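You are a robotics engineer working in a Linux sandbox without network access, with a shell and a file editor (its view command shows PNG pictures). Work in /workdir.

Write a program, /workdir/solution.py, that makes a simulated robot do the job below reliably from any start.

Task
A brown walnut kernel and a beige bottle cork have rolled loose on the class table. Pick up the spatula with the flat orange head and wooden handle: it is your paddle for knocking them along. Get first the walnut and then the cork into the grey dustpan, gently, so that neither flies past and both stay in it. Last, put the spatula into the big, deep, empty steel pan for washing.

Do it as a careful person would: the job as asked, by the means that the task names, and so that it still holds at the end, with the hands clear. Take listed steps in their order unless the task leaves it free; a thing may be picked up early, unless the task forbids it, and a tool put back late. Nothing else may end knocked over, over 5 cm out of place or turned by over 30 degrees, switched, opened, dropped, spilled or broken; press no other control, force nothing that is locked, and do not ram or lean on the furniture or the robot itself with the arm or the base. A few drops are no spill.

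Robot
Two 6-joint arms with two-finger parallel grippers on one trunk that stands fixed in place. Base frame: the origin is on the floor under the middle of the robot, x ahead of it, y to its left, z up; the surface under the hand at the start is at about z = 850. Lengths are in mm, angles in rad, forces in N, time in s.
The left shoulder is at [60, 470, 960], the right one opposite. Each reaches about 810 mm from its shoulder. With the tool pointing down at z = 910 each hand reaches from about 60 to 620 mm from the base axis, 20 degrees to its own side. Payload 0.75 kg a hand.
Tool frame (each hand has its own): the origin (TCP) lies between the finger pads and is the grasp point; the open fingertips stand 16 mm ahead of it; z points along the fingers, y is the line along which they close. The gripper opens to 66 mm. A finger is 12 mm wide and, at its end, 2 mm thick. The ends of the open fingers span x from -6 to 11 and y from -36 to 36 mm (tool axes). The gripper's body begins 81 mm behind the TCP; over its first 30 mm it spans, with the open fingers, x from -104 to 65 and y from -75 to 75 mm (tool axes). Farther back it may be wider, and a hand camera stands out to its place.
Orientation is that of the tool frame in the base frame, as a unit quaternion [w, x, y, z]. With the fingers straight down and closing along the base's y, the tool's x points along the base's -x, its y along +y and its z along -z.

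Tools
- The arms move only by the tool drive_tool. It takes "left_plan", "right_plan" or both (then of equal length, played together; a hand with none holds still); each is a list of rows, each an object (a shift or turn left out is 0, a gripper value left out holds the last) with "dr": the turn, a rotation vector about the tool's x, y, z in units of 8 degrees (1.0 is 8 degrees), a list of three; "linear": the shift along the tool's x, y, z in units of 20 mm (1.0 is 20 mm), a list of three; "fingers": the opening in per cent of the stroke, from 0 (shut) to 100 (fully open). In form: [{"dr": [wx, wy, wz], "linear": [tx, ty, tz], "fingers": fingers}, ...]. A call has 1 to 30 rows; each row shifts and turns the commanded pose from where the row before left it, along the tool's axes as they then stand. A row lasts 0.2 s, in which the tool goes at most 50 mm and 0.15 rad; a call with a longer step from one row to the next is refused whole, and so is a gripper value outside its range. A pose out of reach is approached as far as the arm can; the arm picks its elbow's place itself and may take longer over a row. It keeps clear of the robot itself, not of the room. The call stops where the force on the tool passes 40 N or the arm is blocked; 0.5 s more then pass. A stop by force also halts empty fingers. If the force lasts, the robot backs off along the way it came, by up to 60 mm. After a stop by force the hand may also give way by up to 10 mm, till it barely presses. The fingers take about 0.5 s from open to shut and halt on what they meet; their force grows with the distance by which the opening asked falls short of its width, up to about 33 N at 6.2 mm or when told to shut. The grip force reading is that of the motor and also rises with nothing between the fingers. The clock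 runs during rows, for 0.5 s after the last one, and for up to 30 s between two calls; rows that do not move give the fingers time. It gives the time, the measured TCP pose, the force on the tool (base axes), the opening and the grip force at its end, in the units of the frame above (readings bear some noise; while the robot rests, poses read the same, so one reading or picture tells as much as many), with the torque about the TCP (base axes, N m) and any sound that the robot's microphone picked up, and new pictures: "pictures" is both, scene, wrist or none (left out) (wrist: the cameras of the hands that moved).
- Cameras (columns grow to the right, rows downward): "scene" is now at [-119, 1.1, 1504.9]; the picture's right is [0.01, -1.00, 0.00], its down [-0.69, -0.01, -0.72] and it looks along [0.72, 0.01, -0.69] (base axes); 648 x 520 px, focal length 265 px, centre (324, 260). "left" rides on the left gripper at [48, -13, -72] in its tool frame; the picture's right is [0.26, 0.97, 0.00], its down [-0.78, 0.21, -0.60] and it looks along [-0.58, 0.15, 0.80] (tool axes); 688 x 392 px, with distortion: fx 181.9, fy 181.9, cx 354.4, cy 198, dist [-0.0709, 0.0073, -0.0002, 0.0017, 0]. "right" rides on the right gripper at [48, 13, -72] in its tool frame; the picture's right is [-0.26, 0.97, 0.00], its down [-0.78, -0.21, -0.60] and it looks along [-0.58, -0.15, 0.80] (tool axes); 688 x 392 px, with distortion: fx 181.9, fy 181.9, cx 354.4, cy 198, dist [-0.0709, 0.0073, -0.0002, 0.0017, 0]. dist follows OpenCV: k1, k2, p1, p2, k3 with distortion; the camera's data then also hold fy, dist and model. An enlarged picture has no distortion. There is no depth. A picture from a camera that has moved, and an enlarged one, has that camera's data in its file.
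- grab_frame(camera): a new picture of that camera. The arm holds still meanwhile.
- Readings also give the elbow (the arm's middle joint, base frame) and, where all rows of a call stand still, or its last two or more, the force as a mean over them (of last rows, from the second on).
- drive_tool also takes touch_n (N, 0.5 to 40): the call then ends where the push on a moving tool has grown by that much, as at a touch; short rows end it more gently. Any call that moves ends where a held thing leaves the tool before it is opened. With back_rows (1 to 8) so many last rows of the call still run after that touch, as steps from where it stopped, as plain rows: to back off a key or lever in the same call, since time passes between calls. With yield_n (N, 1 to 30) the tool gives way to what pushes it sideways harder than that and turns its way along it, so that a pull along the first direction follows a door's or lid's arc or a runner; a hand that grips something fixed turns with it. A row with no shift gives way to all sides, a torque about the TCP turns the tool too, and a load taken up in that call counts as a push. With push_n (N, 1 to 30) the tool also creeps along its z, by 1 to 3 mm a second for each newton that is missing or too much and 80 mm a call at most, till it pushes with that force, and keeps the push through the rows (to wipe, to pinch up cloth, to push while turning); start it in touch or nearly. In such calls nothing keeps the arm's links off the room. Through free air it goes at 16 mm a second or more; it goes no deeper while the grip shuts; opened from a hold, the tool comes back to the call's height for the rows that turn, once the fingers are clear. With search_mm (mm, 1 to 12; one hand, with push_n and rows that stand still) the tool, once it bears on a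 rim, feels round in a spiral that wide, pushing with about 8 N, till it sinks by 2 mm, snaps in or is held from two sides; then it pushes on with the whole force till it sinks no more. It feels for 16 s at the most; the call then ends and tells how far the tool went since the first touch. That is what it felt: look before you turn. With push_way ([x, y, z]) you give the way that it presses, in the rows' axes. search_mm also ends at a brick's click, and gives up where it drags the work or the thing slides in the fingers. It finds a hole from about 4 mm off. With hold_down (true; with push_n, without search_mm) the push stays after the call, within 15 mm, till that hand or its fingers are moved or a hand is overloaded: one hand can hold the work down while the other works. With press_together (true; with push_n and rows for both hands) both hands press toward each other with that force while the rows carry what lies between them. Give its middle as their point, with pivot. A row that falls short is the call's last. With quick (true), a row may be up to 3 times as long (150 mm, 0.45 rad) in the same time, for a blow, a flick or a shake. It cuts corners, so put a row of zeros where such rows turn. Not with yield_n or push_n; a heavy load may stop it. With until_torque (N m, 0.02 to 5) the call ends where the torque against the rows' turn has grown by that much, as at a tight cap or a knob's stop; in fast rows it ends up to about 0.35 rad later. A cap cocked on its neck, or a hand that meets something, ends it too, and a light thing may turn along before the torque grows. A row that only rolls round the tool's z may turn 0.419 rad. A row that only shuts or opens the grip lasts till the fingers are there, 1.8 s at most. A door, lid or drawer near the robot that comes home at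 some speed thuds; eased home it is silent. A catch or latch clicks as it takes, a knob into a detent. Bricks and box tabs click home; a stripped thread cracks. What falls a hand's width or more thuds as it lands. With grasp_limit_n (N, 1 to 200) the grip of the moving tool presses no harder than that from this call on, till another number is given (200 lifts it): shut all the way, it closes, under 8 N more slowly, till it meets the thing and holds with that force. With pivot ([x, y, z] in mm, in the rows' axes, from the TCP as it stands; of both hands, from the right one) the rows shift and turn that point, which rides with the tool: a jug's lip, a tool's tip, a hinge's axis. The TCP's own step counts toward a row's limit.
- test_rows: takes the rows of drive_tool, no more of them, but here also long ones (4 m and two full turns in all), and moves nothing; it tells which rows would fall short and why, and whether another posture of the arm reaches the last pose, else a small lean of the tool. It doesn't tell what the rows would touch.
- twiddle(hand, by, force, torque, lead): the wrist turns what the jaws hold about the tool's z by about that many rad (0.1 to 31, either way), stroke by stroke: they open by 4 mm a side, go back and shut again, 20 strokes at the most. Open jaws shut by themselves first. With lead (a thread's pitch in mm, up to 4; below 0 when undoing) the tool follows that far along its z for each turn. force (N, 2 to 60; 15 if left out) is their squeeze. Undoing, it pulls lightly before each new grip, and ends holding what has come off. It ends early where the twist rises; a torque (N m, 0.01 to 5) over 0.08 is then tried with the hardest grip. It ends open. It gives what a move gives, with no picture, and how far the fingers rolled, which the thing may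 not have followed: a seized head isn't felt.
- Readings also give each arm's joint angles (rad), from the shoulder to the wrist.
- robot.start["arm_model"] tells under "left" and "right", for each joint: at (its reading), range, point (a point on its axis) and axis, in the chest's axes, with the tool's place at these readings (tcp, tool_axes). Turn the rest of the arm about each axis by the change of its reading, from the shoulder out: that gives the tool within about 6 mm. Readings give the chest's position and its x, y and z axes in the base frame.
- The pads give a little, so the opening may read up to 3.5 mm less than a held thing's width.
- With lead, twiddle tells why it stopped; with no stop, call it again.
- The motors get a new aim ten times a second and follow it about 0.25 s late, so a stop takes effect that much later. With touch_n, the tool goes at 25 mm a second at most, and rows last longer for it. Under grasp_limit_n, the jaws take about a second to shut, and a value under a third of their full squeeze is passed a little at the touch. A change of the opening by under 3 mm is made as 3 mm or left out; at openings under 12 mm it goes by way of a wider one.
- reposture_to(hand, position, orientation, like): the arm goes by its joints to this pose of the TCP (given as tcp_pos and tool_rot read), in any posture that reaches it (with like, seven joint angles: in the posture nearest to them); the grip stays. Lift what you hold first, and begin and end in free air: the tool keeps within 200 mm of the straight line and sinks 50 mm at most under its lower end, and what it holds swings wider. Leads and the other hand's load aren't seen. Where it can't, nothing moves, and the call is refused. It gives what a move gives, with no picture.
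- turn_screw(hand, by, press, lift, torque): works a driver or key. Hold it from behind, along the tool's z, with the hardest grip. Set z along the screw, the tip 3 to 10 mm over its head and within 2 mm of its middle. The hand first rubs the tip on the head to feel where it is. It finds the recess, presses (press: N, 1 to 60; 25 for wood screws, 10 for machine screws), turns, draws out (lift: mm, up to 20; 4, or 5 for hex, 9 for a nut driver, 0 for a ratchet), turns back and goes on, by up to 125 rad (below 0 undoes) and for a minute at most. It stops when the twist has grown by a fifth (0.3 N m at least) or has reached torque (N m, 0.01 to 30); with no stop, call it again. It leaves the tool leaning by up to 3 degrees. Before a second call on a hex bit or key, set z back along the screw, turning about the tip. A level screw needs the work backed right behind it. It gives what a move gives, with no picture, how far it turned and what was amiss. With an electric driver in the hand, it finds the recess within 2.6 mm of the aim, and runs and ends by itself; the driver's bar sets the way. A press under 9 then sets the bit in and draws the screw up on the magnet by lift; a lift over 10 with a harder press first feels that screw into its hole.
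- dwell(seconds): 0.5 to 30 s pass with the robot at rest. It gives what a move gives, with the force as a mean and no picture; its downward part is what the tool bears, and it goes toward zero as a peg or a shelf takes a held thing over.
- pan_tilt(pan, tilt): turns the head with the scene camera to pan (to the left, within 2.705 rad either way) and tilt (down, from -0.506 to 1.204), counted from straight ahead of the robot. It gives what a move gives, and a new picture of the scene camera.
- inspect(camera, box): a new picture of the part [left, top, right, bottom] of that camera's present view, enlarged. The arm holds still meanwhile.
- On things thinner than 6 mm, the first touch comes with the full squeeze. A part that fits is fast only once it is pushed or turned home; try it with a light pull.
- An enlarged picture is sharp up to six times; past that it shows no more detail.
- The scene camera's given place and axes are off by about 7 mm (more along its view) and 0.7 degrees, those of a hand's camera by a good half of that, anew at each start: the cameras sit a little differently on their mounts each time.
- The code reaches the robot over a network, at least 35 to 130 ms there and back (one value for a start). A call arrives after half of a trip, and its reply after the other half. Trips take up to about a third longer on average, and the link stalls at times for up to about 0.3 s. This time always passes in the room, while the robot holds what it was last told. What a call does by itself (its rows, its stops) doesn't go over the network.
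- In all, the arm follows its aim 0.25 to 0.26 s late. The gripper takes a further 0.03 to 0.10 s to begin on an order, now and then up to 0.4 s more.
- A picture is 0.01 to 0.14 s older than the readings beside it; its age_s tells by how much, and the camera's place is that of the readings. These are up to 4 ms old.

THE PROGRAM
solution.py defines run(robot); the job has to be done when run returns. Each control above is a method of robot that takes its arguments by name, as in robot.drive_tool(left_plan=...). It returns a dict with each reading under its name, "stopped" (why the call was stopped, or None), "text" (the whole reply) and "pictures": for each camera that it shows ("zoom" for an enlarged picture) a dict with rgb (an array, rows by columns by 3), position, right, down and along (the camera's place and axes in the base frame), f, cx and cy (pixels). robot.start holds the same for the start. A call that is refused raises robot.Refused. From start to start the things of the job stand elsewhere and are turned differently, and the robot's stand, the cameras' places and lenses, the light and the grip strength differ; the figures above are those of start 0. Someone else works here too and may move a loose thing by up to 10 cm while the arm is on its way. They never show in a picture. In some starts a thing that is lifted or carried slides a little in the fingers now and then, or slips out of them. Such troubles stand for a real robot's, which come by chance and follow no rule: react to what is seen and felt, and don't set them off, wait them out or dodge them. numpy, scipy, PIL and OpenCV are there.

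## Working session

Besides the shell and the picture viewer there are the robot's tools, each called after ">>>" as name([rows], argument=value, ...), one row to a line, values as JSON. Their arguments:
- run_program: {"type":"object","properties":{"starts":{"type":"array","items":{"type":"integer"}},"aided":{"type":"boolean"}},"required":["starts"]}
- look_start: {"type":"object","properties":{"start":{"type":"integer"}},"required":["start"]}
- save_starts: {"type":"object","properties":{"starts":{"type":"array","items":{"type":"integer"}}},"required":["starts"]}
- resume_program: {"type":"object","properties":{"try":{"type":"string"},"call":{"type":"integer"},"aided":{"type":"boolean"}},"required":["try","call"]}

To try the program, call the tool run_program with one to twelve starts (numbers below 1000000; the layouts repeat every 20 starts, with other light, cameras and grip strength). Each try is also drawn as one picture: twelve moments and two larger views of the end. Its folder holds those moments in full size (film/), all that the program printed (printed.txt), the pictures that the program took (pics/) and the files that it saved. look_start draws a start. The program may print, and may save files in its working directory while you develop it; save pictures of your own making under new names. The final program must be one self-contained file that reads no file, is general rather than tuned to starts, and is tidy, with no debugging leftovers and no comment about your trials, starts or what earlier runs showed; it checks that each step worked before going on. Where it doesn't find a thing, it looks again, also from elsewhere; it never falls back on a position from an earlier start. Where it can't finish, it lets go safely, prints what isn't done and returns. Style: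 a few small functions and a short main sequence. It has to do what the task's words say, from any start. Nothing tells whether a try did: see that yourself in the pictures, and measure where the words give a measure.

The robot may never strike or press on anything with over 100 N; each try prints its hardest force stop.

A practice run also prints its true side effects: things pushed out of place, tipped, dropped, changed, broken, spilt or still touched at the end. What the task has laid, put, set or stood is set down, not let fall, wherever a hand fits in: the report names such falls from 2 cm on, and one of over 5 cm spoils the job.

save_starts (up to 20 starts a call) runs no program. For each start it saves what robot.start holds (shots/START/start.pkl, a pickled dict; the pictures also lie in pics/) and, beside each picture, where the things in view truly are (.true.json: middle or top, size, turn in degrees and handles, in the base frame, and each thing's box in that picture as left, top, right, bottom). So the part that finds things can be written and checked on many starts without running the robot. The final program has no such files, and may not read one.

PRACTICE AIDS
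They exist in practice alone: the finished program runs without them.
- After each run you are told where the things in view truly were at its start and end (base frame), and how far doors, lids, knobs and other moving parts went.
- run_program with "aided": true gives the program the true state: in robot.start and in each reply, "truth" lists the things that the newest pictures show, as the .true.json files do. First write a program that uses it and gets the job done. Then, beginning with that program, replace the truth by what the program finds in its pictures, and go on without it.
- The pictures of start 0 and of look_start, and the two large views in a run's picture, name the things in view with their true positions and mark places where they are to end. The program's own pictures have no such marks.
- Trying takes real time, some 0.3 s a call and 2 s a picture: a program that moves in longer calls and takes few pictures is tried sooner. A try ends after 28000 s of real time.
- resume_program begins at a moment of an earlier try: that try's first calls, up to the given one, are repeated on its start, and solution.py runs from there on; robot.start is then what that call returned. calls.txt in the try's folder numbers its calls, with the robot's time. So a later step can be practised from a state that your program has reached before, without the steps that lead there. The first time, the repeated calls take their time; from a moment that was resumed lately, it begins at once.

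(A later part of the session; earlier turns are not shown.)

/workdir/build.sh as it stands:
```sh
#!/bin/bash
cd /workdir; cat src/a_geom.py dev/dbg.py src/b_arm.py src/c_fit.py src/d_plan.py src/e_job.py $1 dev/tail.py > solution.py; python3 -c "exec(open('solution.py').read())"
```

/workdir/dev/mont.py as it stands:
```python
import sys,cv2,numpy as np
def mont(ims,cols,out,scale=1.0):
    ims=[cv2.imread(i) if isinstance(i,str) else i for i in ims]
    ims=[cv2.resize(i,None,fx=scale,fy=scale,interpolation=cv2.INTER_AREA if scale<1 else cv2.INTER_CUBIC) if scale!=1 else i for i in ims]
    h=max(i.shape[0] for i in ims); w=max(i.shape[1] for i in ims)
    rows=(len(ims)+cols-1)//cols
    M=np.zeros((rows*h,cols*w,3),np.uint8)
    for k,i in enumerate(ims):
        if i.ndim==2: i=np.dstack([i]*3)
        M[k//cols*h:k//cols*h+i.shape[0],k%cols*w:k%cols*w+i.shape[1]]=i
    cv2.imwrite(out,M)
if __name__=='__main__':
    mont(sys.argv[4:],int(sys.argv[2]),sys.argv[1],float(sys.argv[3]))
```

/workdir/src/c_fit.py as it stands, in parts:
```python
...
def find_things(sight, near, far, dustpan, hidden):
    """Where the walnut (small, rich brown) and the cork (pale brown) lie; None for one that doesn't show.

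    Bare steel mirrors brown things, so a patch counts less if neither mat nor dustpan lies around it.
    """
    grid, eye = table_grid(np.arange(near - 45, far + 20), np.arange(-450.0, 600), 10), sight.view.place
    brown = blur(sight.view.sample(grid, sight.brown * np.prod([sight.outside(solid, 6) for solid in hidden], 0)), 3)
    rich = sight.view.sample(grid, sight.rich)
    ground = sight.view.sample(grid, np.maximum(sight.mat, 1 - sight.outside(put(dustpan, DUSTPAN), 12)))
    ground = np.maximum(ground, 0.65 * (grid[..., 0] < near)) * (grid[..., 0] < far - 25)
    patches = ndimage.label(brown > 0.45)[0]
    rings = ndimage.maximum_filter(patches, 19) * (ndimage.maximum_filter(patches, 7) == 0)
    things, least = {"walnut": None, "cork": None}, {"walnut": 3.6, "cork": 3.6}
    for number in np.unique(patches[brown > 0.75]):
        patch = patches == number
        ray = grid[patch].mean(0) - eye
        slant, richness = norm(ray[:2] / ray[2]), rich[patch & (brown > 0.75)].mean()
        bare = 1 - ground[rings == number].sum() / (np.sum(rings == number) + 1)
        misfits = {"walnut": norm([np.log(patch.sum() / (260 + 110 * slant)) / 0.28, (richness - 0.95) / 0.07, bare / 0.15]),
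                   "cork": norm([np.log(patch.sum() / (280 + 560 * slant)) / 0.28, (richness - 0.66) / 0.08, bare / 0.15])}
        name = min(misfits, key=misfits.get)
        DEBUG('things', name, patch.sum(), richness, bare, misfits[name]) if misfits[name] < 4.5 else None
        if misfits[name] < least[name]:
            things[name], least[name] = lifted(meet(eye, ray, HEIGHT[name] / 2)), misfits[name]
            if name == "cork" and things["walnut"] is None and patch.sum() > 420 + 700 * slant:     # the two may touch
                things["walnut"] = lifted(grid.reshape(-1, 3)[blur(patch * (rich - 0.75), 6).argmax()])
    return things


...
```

```bash
cd /workdir && cat dev/t_scene.py dev/t_hand.py dev/lib.py dev/data.py; ls runs runs/010*
```

```text
import sys; sys.path.insert(0,'dev')
import lib
from lib import *
last=[]
lib.DEBUG=lambda *a:last.append(a)
for s,v,T in surveys():
    last.clear(); t=time.time(); sc=Scene(v,None); t=time.time()-t; ts=true_scene(s)
    print(s,'t%.1f'%t,[round(norm(sc.things[n]-ts.things[n])) for n in sc.things],round(norm((sc.spatula-ts.spatula)[:3,3])),[(a[1][0],round(a[-1],1)) for a in last if a[0]=='things'])
import sys; sys.path.insert(0,'dev')
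import lib
from lib import *
import pickle,re
last=[]
lib.DEBUG=lambda *a:last.append(a)
for r in sys.argv[1:]:
    sc=None
    for t,k in pickle.load(open(r+'/log.pkl','rb')):
        if t=='scene': K=k
        if t not in('scene','sight'): continue
        cal=Calibration(); cal.x=k['x']; v=View(**k['v'])
        s=Sight(cal.head(v) if t=='scene' else straightened(cal.hand(k['side'],k['q'],v)))
        sc=Scene.__new__(Scene); vars(sc).update(K['s']); ref=dict(sc.things); sp=sc.spatula
        held=k.get('held') if 'held' in k else None
        sc.things={'walnut':None,'cork':None}; last.clear()
        hidden=[put(sc.pan,PAN)]+[put(p,b) for p in (sp,held) if p is not None for b in (HANDLE,BLADE)]
        f=find_things(s,sc.near,sc.far,sc.dustpan,hidden); out=[]
        for n in f:
            uv=s.view.pixels(ref[n]+8*UP); vis=(uv>10).all() and (uv<np.array(s.brown.shape[::-1])-10).all()
            c=[[np.round(a[2:],2).tolist() for a in last if a[1]==n]]
            out.append('%s %s %s %s'%(n[0],'vis' if vis else '---','none' if f[n] is None else 'err%.0f'%norm(f[n]-ref[n]),c[0][:1 if t=='sight' else 2] if c else ''))
        print(t,k['n'],k.get('side','')[:1],' | '.join(out))
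exec(open('/workdir/dev/data.py').read())
for f in ('b_arm','c_fit','d_plan'): exec(compile(open(f'/workdir/src/{f}.py').read(),f'/workdir/src/{f}.py','exec'))
import time
def yaw(P): return np.degrees(np.arctan2(P[1,0],P[0,0]))
def wrap(a,p=360): return (a+p/2)%p-p/2
def fake_arm(side):
    a=Arm.__new__(Arm); a.side=side; a.calibration=Calibration(); a.q=rad([20,10,80,0,90,70]); return a
def true_scene(s):
    T=truth(s); sc=Scene.__new__(Scene); m=T['baking mat']['centre'] if 'baking mat' in T else [650,0]
    sc.near,sc.far=m[0]-250,m[0]+250
    t=T['dustpan']; sc.dustpan=frame(lifted(np.array(t['centre'])+171.5*heading(rad(t['yaw']))),turn_z(rad(t['yaw']+180)))
    t=T['deep steel pan']; sc.pan=frame(lifted(t['centre']),turn_z(rad(t['yaw'])))
    t=T['dough spatula']; sc.spatula=frame(lifted(np.array(t['centre'])+117.5*heading(rad(t['yaw'])),4.5),turn_z(rad(t['yaw'])))
    sc.things={'walnut':lifted(T['walnut kernel']['centre']),'cork':lifted(T['bottle cork']['centre'])}
    return sc
import sys,glob,pickle,re,json
sys.path.insert(0,'/workdir'); sys.path.insert(0,'/workdir/dev')
exec(open('/workdir/src/a_geom.py').read()); exec(open('/workdir/dev/dbg.py').read()); ECHO=1
from mont import mont
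import os
def truth(s):
    T={}
    for c in ('scene','left','right'):
        for t in json.load(open(f'/workdir/shots/{s%20}/pics/000_{c}.true.json'))['things']:
            T.setdefault(t['name'],t)
    return T
def mk(d): return View(d['rgb'],d['place'],d['axes'],d['f'],d['centre'],d['dist'])
def surveys(pat='00[67]_*'):
    for d in sorted(glob.glob('/workdir/runs/'+pat),key=lambda d:int(d.split('start')[1])):
        if not os.path.exists(d+'/log.pkl'): continue
        s=int(d.split('start')[1]); L=pickle.load(open(d+'/log.pkl','rb'))
        cal=Calibration(); cs=[k['x'] for t,k in L if t=='cal']
        if cs: cal.x=cs[0]
        yield s,cal.head(mk([k for t,k in L if t=='survey'][0]['v'])),truth(s)
runs:
002_start0
003_start0
003_start21
004_start0
004_start21
005_start0
006_start20
006_start21
006_start22
006_start23
006_start24
006_start25
006_start26
006_start27
006_start28
006_start29
006_start30
006_start31
007_start32
007_start33
007_start34
007_start35
007_start36
007_start37
007_start38
007_start39
009_start109
009_start49
009_start69
009_start89
010_start120
010_start121
010_start125
010_start129

runs/010_start120:
calls.txt
debug.txt
film
film.png
log.pkl
pics
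printed.txt
solution.py

runs/010_start121:
calls.txt
debug.txt
dv_030_take.png
dv_044_take.png
dv_071_take.png
dv_308_take.png
dv_401_take.png
dv_458_take.png
film
film.png
log.pkl
pics
printed.txt
solution.py

runs/010_start125:
calls.txt
debug.txt
dv_020_slide.png
dv_047_take.png
film
film.png
log.pkl
pics
printed.txt
solution.py

runs/010_start129:
calls.txt
debug.txt
dv_018_take.png
dv_258_take.png
dv_274_pan.png
dv_288_washed.png
film
film.png
log.pkl
pics
printed.txt
solution.py
```

```bash
cd /workdir && python3 - <<'E'
import re
s=open('src/c_fit.py').read()
s=s.replace("slant, richness = norm(ray[:2] / ray[2]), rich[patch & (brown > 0.75)].mean()","slant, richness = norm(ray[:2] / ray[2]), min(rich[patch & (brown > 0.75)].mean(), 1.0)")
s=s.replace("if misfits[name] < least[name]:","if misfits[name] < least[name] and slant < 1.5:")
open('src/c_fit.py','w').write(s)
E
python3 dev/t_scene.py; python3 dev/t_hand.py runs/010_start129 runs/010_start121 | grep scene
```

```text
20 t1.9 [8, 6] 7 [('w', np.float64(1.5)), ('c', np.float64(0.9))]
21 t1.9 [9, 6] 9 [('w', np.float64(0.8)), ('c', np.float64(0.8))]
22 t1.8 [8, 7] 5 [('w', np.float64(0.6)), ('c', np.float64(0.8))]
23 t1.7 [2, 4] 4 [('w', np.float64(0.4)), ('c', np.float64(1.1))]
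24 t1.8 [4, 4] 3 [('w', np.float64(1.5)), ('c', np.float64(1.8))]
25 t2.1 [1, 2] 1 [('w', np.float64(0.3)), ('c', np.float64(0.1))]
26 t1.8 [11, 12] 5 [('w', np.float64(0.6)), ('c', np.float64(1.1))]
27 t2.1 [4, 3] 3 [('w', np.float64(0.8)), ('c', np.float64(1.6))]
28 t2.0 [8, 7] 4 [('c', np.float64(1.3)), ('w', np.float64(1.1))]
29 t1.9 [7, 4] 6 [('c', np.float64(0.4)), ('w', np.float64(0.4))]
30 t2.1 [7, 6] 2 [('w', np.float64(2.1)), ('c', np.float64(1.1))]
31 t2.0 [4, 4] 4 [('w', np.float64(1.3)), ('c', np.float64(0.4))]
32 t1.9 [3, 9] 6 [('w', np.float64(0.6)), ('c', np.float64(1.2))]
33 t1.8 [5, 4] 4 [('w', np.float64(0.7)), ('c', np.float64(2.2))]
34 t2.1 [3, 4] 5 [('w', np.float64(2.2)), ('c', np.float64(0.4))]
35 t1.8 [6, 6] 3 [('w', np.float64(0.4)), ('c', np.float64(0.2))]
36 t1.7 [5, 1] 2 [('w', np.float64(1.3)), ('c', np.float64(1.1))]
37 t1.8 [5, 3] 1 [('w', np.float64(0.6)), ('c', np.float64(1.1))]
38 t1.8 [1, 2] 6 [('c', np.float64(2.2)), ('w', np.float64(1.7))]
39 t1.8 [9, 6] 7 [('w', np.float64(0.8)), ('c', np.float64(1.5))]
scene 5  w vis err0 [[293.0, 0.93, 0.0, 0.68]] | c vis err0 [[1144.0, 0.4, 0.29, 4.12], [636.0, 0.67, 0.0, 0.29]]
scene 16  w vis err0 [[292.0, 0.92, 0.0, 0.69]] | c vis err0 [[1087.0, 0.4, 0.28, 4.05], [649.0, 0.67, 0.0, 0.23]]
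scene 30  w vis err0 [[290.0, 0.92, 0.0, 0.71]] | c vis err0 [[1059.0, 0.39, 0.28, 4.03], [876.0, 0.41, 0.3, 3.77]]
scene 51  w vis err0 [[425.0, 1.0, 0.0, 0.99]] | c vis err0 [[831.0, 0.4, 0.33, 3.99], [1009.0, 0.41, 0.3, 3.83]]
scene 92  w vis err0 [[295.0, 0.98, 0.0, 0.96]] | c vis err0 [[1036.0, 0.4, 0.28, 4.0], [926.0, 0.42, 0.3, 3.71]]
scene 113  w vis err0 [[325.0, 0.97, 0.0, 0.61]] | c vis err0 [[830.0, 0.4, 0.33, 3.93], [1013.0, 0.42, 0.28, 3.75]]
scene 130  w vis err0 [[315.0, 0.98, 0.0, 0.78]] | c vis err0 [[1036.0, 0.4, 0.28, 3.99], [895.0, 0.42, 0.29, 3.61]]
scene 147  w vis err0 [[300.0, 0.98, 0.0, 0.87]] | c vis err0 [[1064.0, 0.4, 0.28, 4.02], [871.0, 0.42, 0.29, 3.6]]
scene 172  w vis err0 [[308.0, 0.97, 0.0, 0.75]] | c vis err0 [[810.0, 0.4, 0.32, 3.92], [885.0, 0.43, 0.27, 3.4]]
scene 196  w vis err0 [[549.0, 0.95, 0.0, 1.36]] | c vis err0 [[1009.0, 0.4, 0.27, 3.93], [900.0, 0.44, 0.27, 3.41]]
scene 231  w vis err0 [[543.0, 0.96, 0.0, 1.32]] | c vis err0 [[1018.0, 0.4, 0.27, 3.96], [911.0, 0.42, 0.27, 3.55]]
scene 245  w vis err0 [[545.0, 0.96, 0.0, 1.34]] | c vis err0 [[1013.0, 0.4, 0.27, 3.93], [992.0, 0.4, 0.27, 3.82]]
scene 256  w vis err0 [[543.0, 0.96, 0.0, 1.32]] | c vis err0 [[835.0, 0.4, 0.3, 3.84], [975.0, 0.41, 0.25, 3.72]]
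scene 272  w vis err0 [[546.0, 0.96, 0.0, 1.34]] | c vis err0 [[1037.0, 0.41, 0.29, 3.88], [868.0, 0.41, 0.26, 3.66]]
scene 291  w vis err0 [[538.0, 0.96, 0.0, 1.29]] | c vis err0 [[865.0, 0.4, 0.29, 3.87], [911.0, 0.42, 0.25, 3.49]]
scene 5  w vis err0 [[389.0, 0.93, 0.0, 0.49]] | c vis err0 [[539.0, 0.42, 0.36, 4.0], [723.0, 0.71, 0.01, 0.68]]
scene 16  w vis err0 [[386.0, 0.93, 0.0, 0.47]] | c vis err0 [[724.0, 0.71, 0.01, 0.65]]
scene 27  w vis err0 [[389.0, 0.93, 0.0, 0.5]] | c vis err0 [[724.0, 0.71, 0.0, 0.73]]
scene 34  w vis err0 [[400.0, 0.95, 0.0, 0.53]] | c vis err0 [[754.0, 0.72, 0.0, 0.76]]
scene 41  w vis err0 [[397.0, 0.93, 0.0, 0.57]] | c vis err0 [[733.0, 0.71, 0.01, 0.71]]
scene 69  w vis err0 [[394.0, 0.94, 0.0, 0.52]] | c vis err0 [[732.0, 0.71, 0.01, 0.68]]
scene 83  w vis err0 [[393.0, 0.93, 0.0, 0.55]] | c vis err0 [[1137.0, 0.45, 0.47, 4.41], [743.0, 0.71, 0.01, 0.65]]
scene 101  w vis err0 [[424.0, 0.97, 0.0, 0.8]] | c vis err0 [[998.0, 0.44, 0.49, 4.36], [751.0, 0.71, 0.01, 0.61]]
scene 121  w vis err0 [[321.0, 0.92, 0.01, 0.46]] | c vis err0 [[746.0, 0.71, 0.01, 0.68]]
scene 147  w vis err0 [[240.0, 0.99, 0.0, 1.46]] | c vis err0 [[748.0, 0.71, 0.01, 0.66]]
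scene 175  w vis err0 [[249.0, 0.98, 0.0, 1.28]] | c vis err0 [[969.0, 0.44, 0.49, 4.42], [745.0, 0.71, 0.01, 0.65]]
scene 206  w vis err0 [[400.0, 0.86, 0.0, 1.37]] | c vis err0 [[381.0, 0.41, 0.33, 4.46], [1014.0, 0.45, 0.5, 4.43]]
scene 246  w vis err0 [[379.0, 0.91, 0.0, 0.54]] | c vis err0 [[926.0, 0.44, 0.51, 4.48], [368.0, 0.42, 0.33, 4.43]]
scene 275  w vis err0 [[399.0, 0.9, 0.0, 0.76]] | c vis err0 [[371.0, 0.42, 0.33, 4.42], [726.0, 0.71, 0.01, 0.62]]
scene 295  w vis err0 [[383.0, 0.91, 0.0, 0.55]] | c vis err0 [[734.0, 0.71, 0.01, 0.57]]
scene 306  w vis err0 [[375.0, 0.91, 0.0, 0.51]] | c vis err0 [[681.0, 0.4, 0.35, 3.99], [723.0, 0.71, 0.01, 0.64]]
scene 322  w vis err0 [[376.0, 0.92, 0.0, 0.45]] | c vis err0 [[730.0, 0.7, 0.01, 0.55]]
scene 340  w vis err0 [[367.0, 0.92, 0.0, 0.37]] | c vis err0 [[750.0, 0.7, 0.0, 0.58]]
scene 360  w vis err0 [[381.0, 0.91, 0.0, 0.61]] | c vis err0 [[365.0, 0.42, 0.33, 4.43], [741.0, 0.73, 0.0, 0.84]]
scene 388  w vis err0 [[383.0, 0.91, 0.0, 0.52]] | c vis err0 [[390.0, 0.41, 0.32, 4.34], [1076.0, 0.65, 0.0, 1.15]]
scene 399  w vis err0 [[395.0, 0.91, 0.0, 0.61]] | c vis err0 [[550.0, 0.42, 0.32, 3.85], [374.0, 0.43, 0.32, 4.31]]
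scene 410  w vis err0 [[375.0, 0.92, 0.0, 0.38]] | c vis err0 [[1095.0, 0.65, 0.0, 1.21]]
scene 445  w vis err0 [[336.0, 0.95, 0.0, 0.37]] | c vis err0 [[1084.0, 0.64, 0.0, 0.88]]
scene 456  w vis err0 [[339.0, 0.94, 0.0, 0.35]] | c vis err0 [[463.0, 0.4, 0.34, 4.29], [1084.0, 0.64, 0.0, 0.87]]
```

```bash
cd /workdir && sed -i 's/{"walnut": 3.6, "cork": 3.6}/{"walnut": 3.2, "cork": 3.2}/' src/c_fit.py && ./build.sh && python3 -m pyflakes solution.py 2>/dev/null | head
```

```text
(no output)
```

>>> run_program(starts=[140,142,145,153], aided=true)

```text
start 140: the program ran to its end; ended at 895 s after 538 calls; force stops 0; side effects: none; picture: runs/011_start140/film.png
truly, at the start (base frame, mm): dough spatula middle [432.0, -61.0, 856.0], turned -69.0 degrees; walnut kernel middle [494.0, 128.0, 855.0], turned 57.0 degrees; dustpan middle [587.0, 290.0, 883.0], turned 180.0 degrees; bottle cork middle [557.0, -48.0, 865.0], turned 115.0 degrees; deep steel pan middle [503.0, -310.0, 901.0], turned 5.0 degrees; baking mat middle [550.0, 53.0, 851.0], its own corners [[301.0, 398.0, 851.0], [300.0, -292.0, 851.0], [799.0, -292.0, 851.0], [800.0, 397.0, 851.0]], 100% lying open
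truly, at the end (base frame, mm): dough spatula middle [496.0, -311.0, 860.0], turned 35.0 degrees; dustpan middle [593.0, 292.0, 883.0], turned -176.0 degrees; bottle cork middle [534.0, 249.0, 867.0], turned 59.0 degrees; deep steel pan middle [502.0, -312.0, 901.0], turned 5.0 degrees; lidded tub lid middle [570.0, -700.0, 916.0], turned -180.0 degrees; baking mat middle [555.0, -655.0, 851.0], its own corners [[305.0, -315.0, 851.0], [305.0, -995.0, 851.0], [805.0, -995.0, 851.0], [805.0, -315.0, 851.0]], 100% lying open; lidded tub middle [570.0, -700.0, 884.0], turned -180.0 degrees; lidded tub lid middle [580.0, 780.0, 916.0], turned -177.0 degrees; lidded tub middle [580.0, 780.0, 884.0], turned -177.0 degrees; baking mat middle [565.0, 813.0, 851.0], its own corners [[319.0, 1170.0, 851.0], [312.0, 460.0, 851.0], [812.0, 456.0, 851.0], [819.0, 1165.0, 851.0]], 100% lying open

start 142: the program ran to its end; ended at 551 s after 347 calls; force stops 0; side effects: none; picture: runs/011_start142/film.png
truly, at the start (base frame, mm): dough spatula middle [298.0, -167.0, 856.0], turned 93.0 degrees; walnut kernel middle [412.0, 136.0, 855.0], turned -169.0 degrees; dustpan middle [538.0, 290.0, 883.0], turned 180.0 degrees; bottle cork middle [482.0, 121.0, 865.0], turned -91.0 degrees; deep steel pan middle [565.0, -310.0, 901.0], turned -79.0 degrees; baking mat middle [500.0, 53.0, 851.0], its own corners [[250.0, 398.0, 851.0], [250.0, -292.0, 851.0], [749.0, -290.0, 851.0], [750.0, 398.0, 851.0]], 100% lying open
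truly, at the end (base frame, mm): dough spatula middle [561.0, -309.0, 860.0], turned -48.0 degrees; dustpan middle [551.0, 293.0, 883.0], turned -177.0 degrees; bottle cork middle [490.0, 252.0, 871.0], turned -96.0 degrees; deep steel pan middle [565.0, -309.0, 901.0], turned -79.0 degrees; lidded tub lid middle [520.0, -700.0, 916.0], turned -180.0 degrees; baking mat middle [505.0, -655.0, 851.0], its own corners [[255.0, -315.0, 851.0], [255.0, -995.0, 851.0], [755.0, -995.0, 851.0], [755.0, -315.0, 851.0]], 100% lying open; lidded tub middle [520.0, -700.0, 884.0], turned -180.0 degrees; lidded tub lid middle [530.0, 780.0, 916.0], turned -177.0 degrees; lidded tub middle [530.0, 780.0, 884.0], turned -177.0 degrees; baking mat middle [515.0, 813.0, 851.0], its own corners [[269.0, 1170.0, 851.0], [262.0, 460.0, 851.0], [762.0, 456.0, 851.0], [769.0, 1165.0, 851.0]], 100% lying open

start 145: the program ran to its end; ended at 387 s after 200 calls; force stops 0; side effects: none; picture: runs/011_start145/film.png
truly, at the start (base frame, mm): dough spatula middle [406.0, -47.0, 856.0], turned 0.0 degrees; walnut kernel middle [417.0, 34.0, 855.0], turned 156.0 degrees; dustpan middle [607.0, 274.0, 883.0], turned -1.0 degrees; bottle cork middle [529.0, 40.0, 865.0], turned 131.0 degrees; deep steel pan middle [648.0, -331.0, 901.0], turned -167.0 degrees; baking mat middle [600.0, 53.0, 851.0], its own corners [[350.0, 398.0, 851.0], [350.0, -292.0, 851.0], [850.0, -292.0, 851.0], [850.0, 398.0, 851.0]], 100% lying open
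truly, at the end (base frame, mm): dough spatula middle [454.0, -61.0, 856.0], turned -63.0 degrees; walnut kernel middle [779.0, 166.0, 856.0], turned 117.0 degrees; dustpan middle [606.0, 274.0, 883.0], turned -1.0 degrees; bottle cork middle [529.0, 40.0, 865.0], turned 131.0 degrees; deep steel pan middle [648.0, -331.0, 901.0], turned -167.0 degrees; lidded tub lid middle [620.0, -700.0, 916.0], turned -180.0 degrees; baking mat middle [605.0, -655.0, 851.0], its own corners [[355.0, -315.0, 851.0], [355.0, -995.0, 851.0], [855.0, -995.0, 851.0], [854.0, -315.0, 851.0]], 100% lying open; lidded tub middle [620.0, -700.0, 884.0], turned -180.0 degrees; lidded tub lid middle [630.0, 780.0, 916.0], turned -177.0 degrees; lidded tub middle [630.0, 780.0, 884.0], turned -177.0 degrees; baking mat middle [615.0, 813.0, 851.0], its own corners [[369.0, 1170.0, 851.0], [362.0, 460.0, 851.0], [862.0, 455.0, 851.0], [869.0, 1165.0, 851.0]], 100% lying open
Not done: the walnut into the dustpan; the cork into the dustpan; the dustpan back in its place; the spatula into the steel pan (the left arm can't reach that far)

start 153: the program ran to its end; ended at 510 s after 256 calls; force stops 0; side effects: none; picture: runs/011_start153/film.png
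truly, at the start (base frame, mm): dough spatula middle [300.0, -92.0, 856.0], turned 161.0 degrees; walnut kernel middle [352.0, 32.0, 855.0], turned -2.0 degrees; dustpan middle [492.0, 225.0, 883.0], turned 8.0 degrees; bottle cork middle [399.0, 22.0, 865.0], turned 64.0 degrees; deep steel pan middle [432.0, -359.0, 901.0], turned 147.0 degrees; baking mat middle [500.0, 3.0, 851.0], its own corners [[250.0, 348.0, 851.0], [250.0, -342.0, 851.0], [750.0, -342.0, 851.0], [750.0, 348.0, 851.0]], 100% lying open
truly, at the end (base frame, mm): dough spatula middle [399.0, 2.0, 856.0], turned 0.0 degrees; walnut kernel middle [675.0, 146.0, 857.0], turned -119.0 degrees; dustpan middle [489.0, 222.0, 883.0], turned 9.0 degrees; bottle cork middle [673.0, 173.0, 868.0], turned 20.0 degrees; deep steel pan middle [432.0, -359.0, 901.0], turned 147.0 degrees; lidded tub lid middle [530.0, 730.0, 916.0], turned -177.0 degrees; lidded tub lid middle [520.0, -750.0, 916.0], turned -180.0 degrees; lidded tub middle [530.0, 730.0, 884.0], turned -177.0 degrees; baking mat middle [505.0, -705.0, 851.0], its own corners [[255.0, -365.0, 851.0], [255.0, -1045.0, 851.0], [755.0, -1045.0, 851.0], [755.0, -365.0, 851.0]], 100% lying open; lidded tub middle [520.0, -750.0, 884.0], turned -180.0 degrees; baking mat middle [515.0, 763.0, 851.0], its own corners [[269.0, 1120.0, 851.0], [262.0, 410.0, 851.0], [762.0, 406.0, 851.0], [769.0, 1115.0, 851.0]], 100% lying open
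Not done: the walnut into the dustpan; the cork into the dustpan; the dustpan back in its place; the spatula into the steel pan (the walnut wasn't found)
```

```bash
cd /workdir; cat > dev/dbgv.sh <<'E'
#!/bin/bash
grep -vE "things |travel|dustpan 0\.| pan 0\.|fit \[|sight |seat fit|bared|    d-?[0-9]+ " runs/$1/debug.txt | cut -c1-${2:-200}
E
chmod +x dev/dbgv.sh; dev/dbgv.sh 011_start145
```

```text
  23    6 #5 SCENE dp [604.6 276.5] 179 (607 274 32 y-1 t0) pan [ 652.8 -329.2] 14 (648 -331 50 y-167 t0) sp (array([409.9, -43.5]), 1) (406 -47 5 y0 t0)
  23    6 #5        walnut [415.5  37.9] in dp [355.1 242.9] (417 34 4 y156 t23) cork [529.8  44.2] in dp [241.  233.9] (529 40 14 y131 t0)
 220   80 #25 SCENE dp [607.5 273.9] 179 (607 274 32 y-1 t0) pan [ 649.1 -327.3] 14 (648 -331 50 y-167 t0) sp (array([411.8, -44. ]), 1) (406 -47 5 y0 t0)
 220   80 #25        walnut [418.6  36.9] in dp [354.7 241.4] (417 34 4 y156 t23) cork [532.5  43.1] in dp [241.  232.6] (529 40 14 y131 t0)
 223   80 #25 shift 0 [2598. 2599.]
 228   80 #25 shift 40 [2575. 2544.]
 230   80 #25 shift 80 [2510. 2184.]
 233   80 #25 shift 120 [2095. 2061.]
 235   80 #25 shift 160 [1246. 1142.]
 237   80 #25 shift 200 [1069.  930.]
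 293  111 #37     handle 21.5 W (417 34 4 y156 t23) C (529 40 14 y131 t0) D (608 274 33 y-1 t0)
 364  123 #44     slid 21.5 W (417 34 4 y156 t23) C (529 40 14 y131 t0) D (408 277 34 y-1 t1)
 384  130 #49 SCENE dp [410.  275.7] 178 (408 277 32 y-1 t0) pan [ 653.1 -327.5] 14 (648 -331 50 y-167 t0) sp (array([411.9, -43.9]), 1) (406 -47 5 y0 t0)
 384  130 #49        walnut [419.2  37.1] in dp [155.6 238.2] (417 34 4 y156 t23) cork [533.  43.] in dp [ 42.  229.1] (529 40 14 y131 t0)
 386  130 #49 shift 0 [1055.  942.]
 405  139 #52 take 1.0 0.0 [-0.1 -0.7  0. ] 0.37
 416  144 #56 gripped 14.8 32.6 [0.6 0.8 1.6]
 442  151 #59 seat angle 64.3 pad [-191.8    0.     0.5] gap 14.8
 447  151 #61 SCENE dp [411.8 275.5] 179 (408 277 32 y-1 t0) pan [ 653.7 -328. ] 14 (648 -331 50 y-167 t0) sp None (401 640 221 y88 t24)
 447  151 #61        walnut [419.4  36.9] in dp [158.9 238.4] (417 34 4 y156 t23) cork [533.3  43. ] in dp [ 45.1 229.9] (529 40 14 y131 t0)
 448  151 #61 PUSH walnut [391.4  23.7] [9.  4.3] 169.52 depth -inf -inf gap 4.0
 513  171 #72     down walnut tip [392.   23.8] low 4.6 true 2 cerr [6.8 2.  3.2] W (417 34 4 y156 t23) C (529 40 14 y131 t0) D (408 277 32 y-1 t0)
 616  193 #85 seat angle 61.2 pad [-195.5   -0.2   -0.2] gap 14.8
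 622  193 #87 SCENE dp [411.9 276.1] 179 (408 277 32 y-1 t0) pan [ 653.9 -328. ] 14 (648 -331 50 y-167 t0) sp None (402 641 220 y88 t27)
 622  193 #87        walnut [554.7  88.8] in dp [ 24.7 184.2] (552 89 5 y110 t19) cork [533.7  43.3] in dp [ 44.7 230.2] (529 40 14 y131 t0)
 623  193 #87 PUSH walnut [524.   99.4] [10.  -0.2] 123.0 depth -inf -inf gap 4.0
 691  216 #96     down walnut tip [523.5  99.3] low 4.1 true 5 cerr [ 5.7  3.2 -1.4] W (552 89 5 y110 t19) C (529 40 14 y131 t0) D (408 277 32 y-1 t0)
 773  236 #107 seat angle 58.5 pad [-195.6    0.4    0.3] gap 14.8
 779  236 #109 SCENE dp [412.  276.1] 179 (408 277 32 y-1 t0) pan [ 654.1 -328.3] 14 (648 -331 50 y-167 t0) sp None (400 639 216 y87 t29)
 779  236 #109        walnut [656.1  80.6] in dp [-76.8 190.2] (654 80 5 y84 t18) cork [533.6  43.3] in dp [ 44.9 230.2] (529 40 14 y131 t0)
 781  236 #109 PUSH walnut [678.4  56.9] [-4.3  9. ] 124.8 depth -inf -inf gap 4.0
 824  251 #117     down walnut tip [679.2  56.9] low 3.5 true 8 cerr [ 6.9 11.8 -3. ] W (654 80 5 y84 t18) C (529 40 14 y131 t0) D (408 277 32 y-1 t0)
 880  267 #127 seat angle 49.6 pad [-196.5   -0.1    0.1] gap 14.8
 885  267 #129 SCENE dp [412.8 276.5] 179 (408 277 32 y-1 t0) pan [ 650.1 -326.2] 13 (648 -331 50 y-167 t0) sp None (400 631 206 y86 t39)
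 885  267 #129        walnut [620.8 164.9] in dp [-38.9 106.9] (617 160 6 y81 t37) cork [534.5  43. ] in dp [ 44.5 230.7] (529 40 14 y131 t0)
 886  267 #129 PUSH walnut [634.  136.8] [-4.3  9. ] 35.36 depth -inf -inf gap 4.0
 921  281 #136     down walnut tip [632. 136.] low 3.2 true 1 cerr [7.6 5.5 1.6] W (617 160 6 y81 t37) C (529 40 14 y131 t0) D (408 277 32 y-1 t0)
 955  292 #142 seat angle 27.8 pad [-143.4   -4.6   -1.1] gap 14.8
 960  292 #144 SCENE dp [412.8 276.7] 179 (408 277 32 y-1 t0) pan [ 654.  -325.1] 13 (648 -331 50 y-167 t0) sp None (401 636 189 y87 t42)
 960  292 #144        walnut [613.9 182.7] in dp [-31.7  89.5] (610 178 6 y77 t37) cork [534.5  43.4] in dp [ 44.6 230.5] (529 40 14 y131 t0)
 962  292 #144 shift 0 [ 353. 1166.]
 962  292 #144 relay 0.95
 962  292 #144 TROUBLE the left arm can't reach that far
 974  292 #145 seat angle 25.7 pad [-143.2   -4.6    2.2] gap 14.8
 980  292 #147 SCENE dp [412.8 276.7] 179 (408 277 32 y-1 t0) pan [ 654.  -325.1] 13 (648 -331 50 y-167 t0) sp None (401 636 189 y87 t43)
 980  292 #147        walnut [613.8 182.4] in dp [-31.5  89.7] (610 178 6 y77 t37) cork [534.2  43.4] in dp [ 44.8 230.5] (529 40 14 y131 t0)
 984  292 #147 shift 0 [ 356. 1166.]
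 984  292 #147 relay 0.95
 984  292 #147 TROUBLE the left arm can't reach that far
 999  292 #148 seat angle 27.4 pad [-143.2   -3.6   -0.3] gap 14.8
1004  292 #150 SCENE dp [412.7 276.7] 179 (408 277 32 y-1 t0) pan [ 654.  -325.2] 13 (648 -331 50 y-167 t0) sp None (401 636 188 y87 t43)
1004  292 #150        walnut [613.9 182.2] in dp [-31.8  89.8] (610 178 6 y77 t37) cork [534.7  43.4] in dp [ 44.2 230.5] (529 40 14 y131 t0)
1007  292 #150 shift 0 [ 359. 1162.]
1007  292 #150 relay 0.95
1007  292 #150 TROUBLE the left arm can't reach that far
1021  292 #151 seat angle 24.6 pad [-141.2   -2.6    4.2] gap 14.8
1026  292 #153 SCENE dp [412.8 276.7] 179 (408 277 32 y-1 t0) pan [ 654.1 -325.1] 13 (648 -331 50 y-167 t0) sp None (400 636 187 y87 t43)
1026  292 #153        walnut [613.8 182.3] in dp [-31.6  89.8] (610 178 6 y77 t37) cork [534.6  43.4] in dp [ 44.4 230.5] (529 40 14 y131 t0)
1029  292 #153 shift 0 [ 358. 1163.]
1029  292 #153 relay 0.95
1029  292 #153 TROUBLE the left arm can't reach that far
1041  292 #154 seat angle 29.7 pad [-142.9   -2.3   -3.8] gap 14.8
1046  292 #156 SCENE dp [412.8 276.7] 179 (408 277 32 y-1 t0) pan [ 654.  -325.2] 13 (648 -331 50 y-167 t0) sp None (400 636 187 y87 t43)
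1046  292 #156        walnut [613.9 182.3] in dp [-31.8  89.8] (610 178 6 y77 t37) cork [534.5  43.3] in dp [ 44.4 230.5] (529 40 14 y131 t0)
1049  292 #156 shift 0 [ 357. 1164.]
1049  292 #156 relay 0.95
1049  292 #156 TROUBLE the left arm can't reach that far
1063  292 #157 seat angle 29.6 pad [-142.1   -0.5   -3.5] gap 14.8
1068  292 #159 SCENE dp [412.8 276.7] 179 (408 277 32 y-1 t0) pan [ 654.  -325.2] 13 (648 -331 50 y-167 t0) sp None (400 636 186 y87 t43)
1068  292 #159        walnut [613.9 182.5] in dp [-31.7  89.6] (610 178 6 y77 t37) cork [534.5  43.3] in dp [ 44.5 230.5] (529 40 14 y131 t0)
1069  292 #159 relay 0.85
1149  345 #176     release tip [473.8 -77.7] low -86.5 true -1 cerr [-21.9  64.7 -13.1] W (610 178 6 y77 t37) C (529 40 14 y131 t0) D (408 276 32 y-1 t0)
1178  353 #181 SCENE dp [412.7 276.5] 179 (408 276 32 y-1 t0) pan [ 651.1 -329.9] 14 (648 -331 50 y-167 t0) sp (array([460.8, -58.4]), -62) (453 -61 5 y-63 t0)
1178  353 #181        walnut [614.  182.3] in dp [-31.8  89.7] (610 178 6 y77 t37) cork [534.6  43.3] in dp [ 44.5 230.4] (529 40 14 y131 t0)
1208  367 #190     handle 21.5 W (610 178 6 y79 t37) C (529 40 14 y131 t0) D (408 276 33 y-1 t1)
1290  379 #197     slid 21.5 W (779 166 5 y117 t18) C (529 40 14 y131 t0) D (606 273 32 y-1 t0)
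1309  386 #200 END real 1309
```

View /workdir/runs/011_start145/film.png

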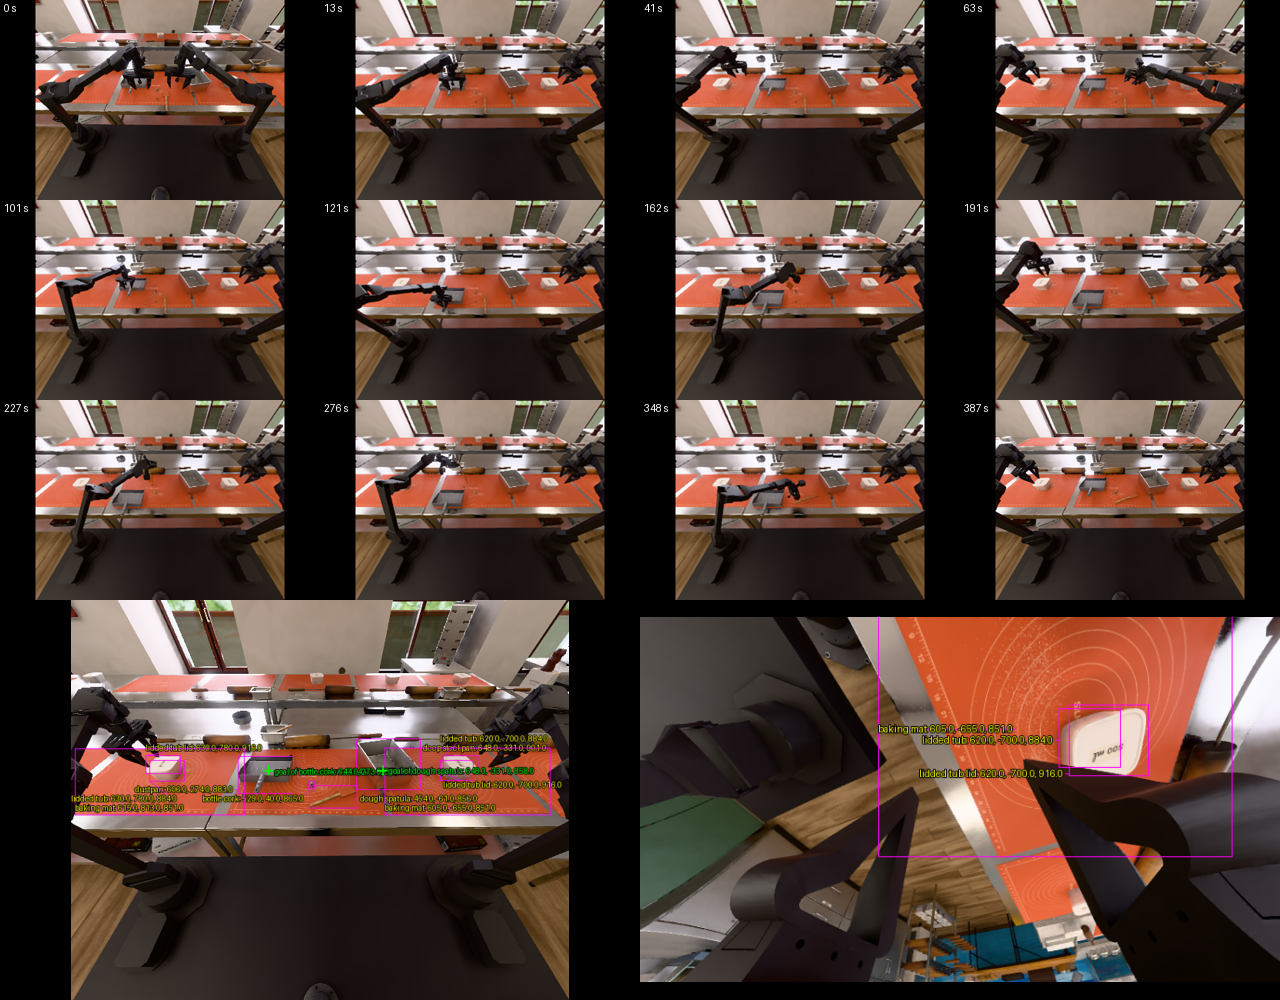

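```bash
cd /workdir && cat dev/t_seat2.py dev/mont.py; grep -E "seat" runs/011_start145/debug.txt | head -20; dev/dbgv.sh 011_start153
```

```text
import sys; sys.path.insert(0,'dev')
from lib import *
import pickle
from PIL import Image
def seats(r):
    for t,k in pickle.load(open(r+'/log.pkl','rb')):
        if t=='seat':
            cal=Calibration(); cal.x=k['x']; _,tilt,shift,_=cal.arm(k['side']); v=View(**k['v'])
            yield k,v.placed(v.place+shift,turn(tilt)@v.axes)
if __name__=='__main__':
  ims=[]
  for r,ns in (('runs/010_start129',(270,)),('runs/010_start121',(470,273,293))):
    for k,v in seats(r):
        if k['n'] in ns:
            s=Sight(straightened(v)); im=s.view.rgb.copy()
            for S,c in ((k['before'],(0,0,255)),(k['seat'],(0,255,0))):
                for b in (HANDLE,BLADE): cv2.polylines(im,[s.hull(put(S,b)).round().astype(np.int32)],True,c,1)
            ims.append(np.vstack([im,np.dstack([s.brown*255]*3).astype(np.uint8)]))
  Image.fromarray(np.hstack(ims)).resize((1200,720)).save('v/a.png')
import sys,cv2,numpy as np
def mont(ims,cols,out,scale=1.0):
    ims=[cv2.imread(i) if isinstance(i,str) else i for i in ims]
    ims=[cv2.resize(i,None,fx=scale,fy=scale,interpolation=cv2.INTER_AREA if scale<1 else cv2.INTER_CUBIC) if scale!=1 else i for i in ims]
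    h=max(i.shape[0] for i in ims); w=max(i.shape[1] for i in ims)
    rows=(len(ims)+cols-1)//cols
    M=np.zeros((rows*h,cols*w,3),np.uint8)
    for k,i in enumerate(ims):
        if i.ndim==2: i=np.dstack([i]*3)
        M[k//cols*h:k//cols*h+i.shape[0],k%cols*w:k%cols*w+i.shape[1]]=i
    cv2.imwrite(out,M)
if __name__=='__main__':
    mont(sys.argv[4:],int(sys.argv[2]),sys.argv[1],float(sys.argv[3]))
 442  151 #59 seat fit 5.68 [ 1.8 -0.   2. ] -0.1 match 1.0
 442  151 #59 seat angle 64.3 pad [-191.8    0.     0.5] gap 14.8
 616  193 #85 seat fit 8.76 [5.5 0.2 2.7] -0.37 match 1.0
 616  193 #85 seat angle 61.2 pad [-195.5   -0.2   -0.2] gap 14.8
 773  236 #107 seat fit 11.48 [ 5.6 -0.4  2.2] -1.91 match 1.0
 773  236 #107 seat angle 58.5 pad [-195.6    0.4    0.3] gap 14.8
 880  267 #127 seat fit 20.43 [6.5 0.1 2.3] -0.95 match 1.0
 880  267 #127 seat angle 49.6 pad [-196.5   -0.1    0.1] gap 14.8
 955  292 #142 seat fit 41.99 [-46.6   4.6   3.6] 6.19 match 1.0
 955  292 #142 seat angle 27.8 pad [-143.4   -4.6   -1.1] gap 14.8
 974  292 #145 seat fit 44.09 [-46.8   4.6   0.2] 6.28 match 1.0
 974  292 #145 seat angle 25.7 pad [-143.2   -4.6    2.2] gap 14.8
 999  292 #148 seat fit 42.49 [-46.8   3.6   2.8] 5.53 match 1.0
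 999  292 #148 seat angle 27.4 pad [-143.2   -3.6   -0.3] gap 14.8
1021  292 #151 seat fit 45.33 [-48.8   2.6  -1.8] 4.26 match 1.0
1021  292 #151 seat angle 24.6 pad [-141.2   -2.6    4.2] gap 14.8
1041  292 #154 seat fit 40.27 [-47.1   2.3   6.3] 3.9 match 1.0
1041  292 #154 seat angle 29.7 pad [-142.9   -2.3   -3.8] gap 14.8
1063  292 #157 seat fit 40.4 [-47.9   0.5   6. ] 2.85 match 1.0
1063  292 #157 seat angle 29.6 pad [-142.1   -0.5   -3.5] gap 14.8
  24    6 #5 SCENE dp [488.3 223.9] -173 (492 225 32 y8 t0) pan [ 423.9 -359.4] 146 (432 -359 50 y147 t0) sp (array([292.5, -87.1]), 160) (300 -92 5 y161 t0)
  24    6 #5        walnut [347.   35.1] in dp [335.7 169.3] (352 32 4 y-2 t23) cork None (399 22 14 y64 t0)
 224   80 #25 SCENE dp [495.1 220.9] -172 (492 225 32 y8 t0) pan [ 436.8 -362.7] -33 (432 -359 50 y147 t0) sp (array([302.6, -91.3]), 160) (300 -92 5 y161 t0)
 224   80 #25        walnut [355.9  31.2] in dp [335.3 168.9] (352 32 4 y-2 t23) cork None (399 22 14 y64 t0)
 225   80 #25 shift 0 [2064.]
 226   80 #25 shift 40 [2244.]
 228   80 #25 shift 80 [1549.]
 229   80 #25 shift 120 [1060.]
 230   80 #25 shift 160 [963.]
 232   80 #25 shift 200 [860.]
 273   99 #32     handle 21.5 W (360 34 4 y-9 t23) C (399 22 14 y64 t0) D (493 222 33 y8 t0)
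 341  110 #39     slid 21.5 W (360 34 4 y-9 t23) C (399 22 14 y64 t0) D (296 193 37 y8 t1)
 362  117 #44 SCENE dp [299.  189.3] -172 (296 193 32 y8 t0) pan [ 436.8 -362.3] -33 (432 -359 50 y147 t0) sp (array([310.3, -87.2]), 159) (308 -87 5 y159 t0)
 362  117 #44        walnut [363.1  32.2] in dp [129.6 164.4] (360 34 4 y-9 t23) cork None (399 22 14 y64 t0)
 363  117 #44 shift 0 [840.]
 363  117 #44 relay 0.97
 393  133 #48 take 0.71 0.0 [-3.3 -0.5  0. ] 3.42
 406  138 #52 gripped 14.8 32.7 [-0.1  0.8  0.4]
 459  154 #61     release tip [ 507.5 -163.4] low 0.3 true 1 cerr [ 3.8  1.5 -1.6] W (360 34 4 y-9 t23) C (399 22 14 y64 t0) D (296 193 32 y8 t0)
 483  161 #66 SCENE dp [299.6 190.2] -172 (296 193 32 y8 t0) pan [ 438.3 -361.1] -33 (432 -359 50 y147 t0) sp (array([ 405.5, -104.6]), -30) (401 -106 5 y-30 t0)
 483  161 #66        walnut [363.8  33.4] in dp [129.8 164.2] (360 34 4 y-9 t23) cork None (399 22 14 y64 t0)
 484  161 #66 shift 0 [841.]
 504  170 #69 take 0.99 0.0 [1.4 0.9 0. ] 1.48
 519  175 #73 gripped 15.0 33.0 [0.5 0.7 1.3]
 546  183 #76 seat angle 71.6 pad [-191.3    0.2    3.1] gap 15.0
 552  183 #78 SCENE dp [299.5 189.4] -172 (296 193 32 y8 t0) pan [ 438.7 -362.6] -33 (432 -359 50 y147 t0) sp None (407 635 225 y86 t21)
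 552  183 #78        walnut [363.4  32.3] in dp [130.5 164.6] (360 34 4 y-9 t23) cork None (399 22 14 y64 t0)
 554  183 #78 PUSH walnut [332.7  27.9] [9.9 1.4] 183.0 depth -inf -inf gap 4.0
 612  202 #88     down walnut tip [332.7  27. ] low 4.0 true 7 cerr [ 5.7  2.  -3.5] W (360 34 4 y-9 t23) C (399 22 14 y64 t0) D (296 193 32 y8 t0)
 720  226 #102 seat angle 71.3 pad [-190.8   -0.2    1.9] gap 14.8
 726  226 #104 SCENE dp [300.8 190. ] -172 (296 193 32 y8 t0) pan [ 438.5 -362.6] -33 (432 -359 50 y147 t0) sp None (401 636 229 y87 t21)
 726  226 #104        walnut [539.9  31.4] in dp [-43.3 190.3] (523 56 6 y-36 t40) cork None (530 33 14 y53 t0)
 728  226 #104 PUSH walnut [544.3   0.7] [-1.4  9.9] 133.0 depth -inf -inf gap 4.0
 788  246 #118     down walnut tip [544.7  -0.1] low 4.9 true 8 cerr [ 5.7  0.4 -2.5] W (523 56 6 y-36 t40) C (530 33 14 y53 t0) D (296 193 32 y8 t0)
 864  263 #129 seat angle 71.4 pad [-190.9   -0.3    1.9] gap 14.8
 869  263 #131 SCENE dp [300.6 190.1] -172 (296 193 32 y8 t0) pan [ 438.7 -362.7] -33 (432 -359 50 y147 t0) sp None (401 633 227 y87 t22)
 869  263 #131        walnut None (524 147 5 y-60 t168) cork [505.5 143.5] in dp [-24.9  74.7] (500 146 15 y35 t0)
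 973  301 #147 TROUBLE the walnut wasn't found
 976  301 #148 seat angle 70.8 pad [-190.9   -0.1    1.6] gap 14.8
 981  301 #150 SCENE dp [301.2 189.8] -172 (296 193 32 y8 t0) pan [ 439.2 -363.8] -33 (432 -359 50 y147 t0) sp None (403 632 227 y86 t22)
 981  301 #150        walnut None (524 147 5 y-60 t168) cork [506.1 142.9] in dp [-25.   74.9] (500 146 15 y35 t0)
1098  341 #166 TROUBLE the walnut wasn't found
1101  341 #167 seat angle 70.5 pad [-191.    -0.1    1.9] gap 14.8
1106  341 #169 SCENE dp [301.2 189.8] -172 (296 193 32 y8 t0) pan [ 439.  -363.9] -33 (432 -359 50 y147 t0) sp None (400 634 226 y87 t22)
1106  341 #169        walnut None (524 147 5 y-60 t168) cork [506.6 142.8] in dp [-25.4  75.1] (500 146 15 y35 t0)
1212  381 #185 TROUBLE the walnut wasn't found
1216  381 #186 seat angle 70.3 pad [-190.9   -0.     1.8] gap 14.8
1221  381 #188 SCENE dp [301.1 189.7] -172 (296 193 32 y8 t0) pan [ 438.6 -363.6] -33 (432 -359 50 y147 t0) sp None (399 635 224 y87 t22)
1221  381 #188        walnut None (524 147 5 y-60 t168) cork [506.1 142.8] in dp [-25.  75.] (500 146 15 y35 t0)
1336  419 #204 TROUBLE the walnut wasn't found
1339  419 #205 seat angle 69.5 pad [-190.8   -0.2    2.1] gap 14.8
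1344  419 #207 SCENE dp [301.  189.6] -172 (296 193 32 y8 t0) pan [ 438.4 -363.6] -33 (432 -359 50 y147 t0) sp None (403 635 223 y87 t22)
1344  419 #207        walnut None (524 147 5 y-60 t168) cork [506.  142.5] in dp [-25.   75.1] (500 146 15 y35 t0)
1467  458 #223 TROUBLE the walnut wasn't found
1470  458 #224 seat angle 70.1 pad [-191.    -0.     1.7] gap 14.8
1476  458 #226 SCENE dp [301.  189.6] -172 (296 193 32 y8 t0) pan [ 438.6 -363.9] -33 (432 -359 50 y147 t0) sp None (403 636 222 y87 t23)
1476  458 #226        walnut None (524 147 5 y-60 t168) cork [506.  142.6] in dp [-25.   74.9] (500 146 15 y35 t0)
1476  458 #226 relay 0.86
1526  472 #234     release tip [522.8   0.5] low -1.1 true 0 cerr [ 7.3 -1.1 -0.8] W (525 147 5 y-60 t168) C (501 146 15 y35 t0) D (296 193 32 y8 t0)
1559  479 #239 SCENE dp [300.9 189.7] -172 (296 193 32 y8 t0) pan [ 438.4 -363.6] -33 (432 -359 50 y147 t0) sp (array([403.8,   0.1]), 1) (398 1 5 y1 t0)
1559  479 #239        walnut None (524 147 5 y-60 t168) cork [506.4 142.4] in dp [-25.4  75.4] (500 146 15 y35 t0)
1592  492 #246     handle 21.5 W (524 147 5 y-60 t168) C (500 146 15 y35 t0) D (296 192 32 y8 t0)
1674  504 #253     slid 21.5 W (675 147 6 y-121 t161) C (673 174 16 y18 t5) D (489 222 32 y8 t0)
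1691  510 #256 END real 1691
```

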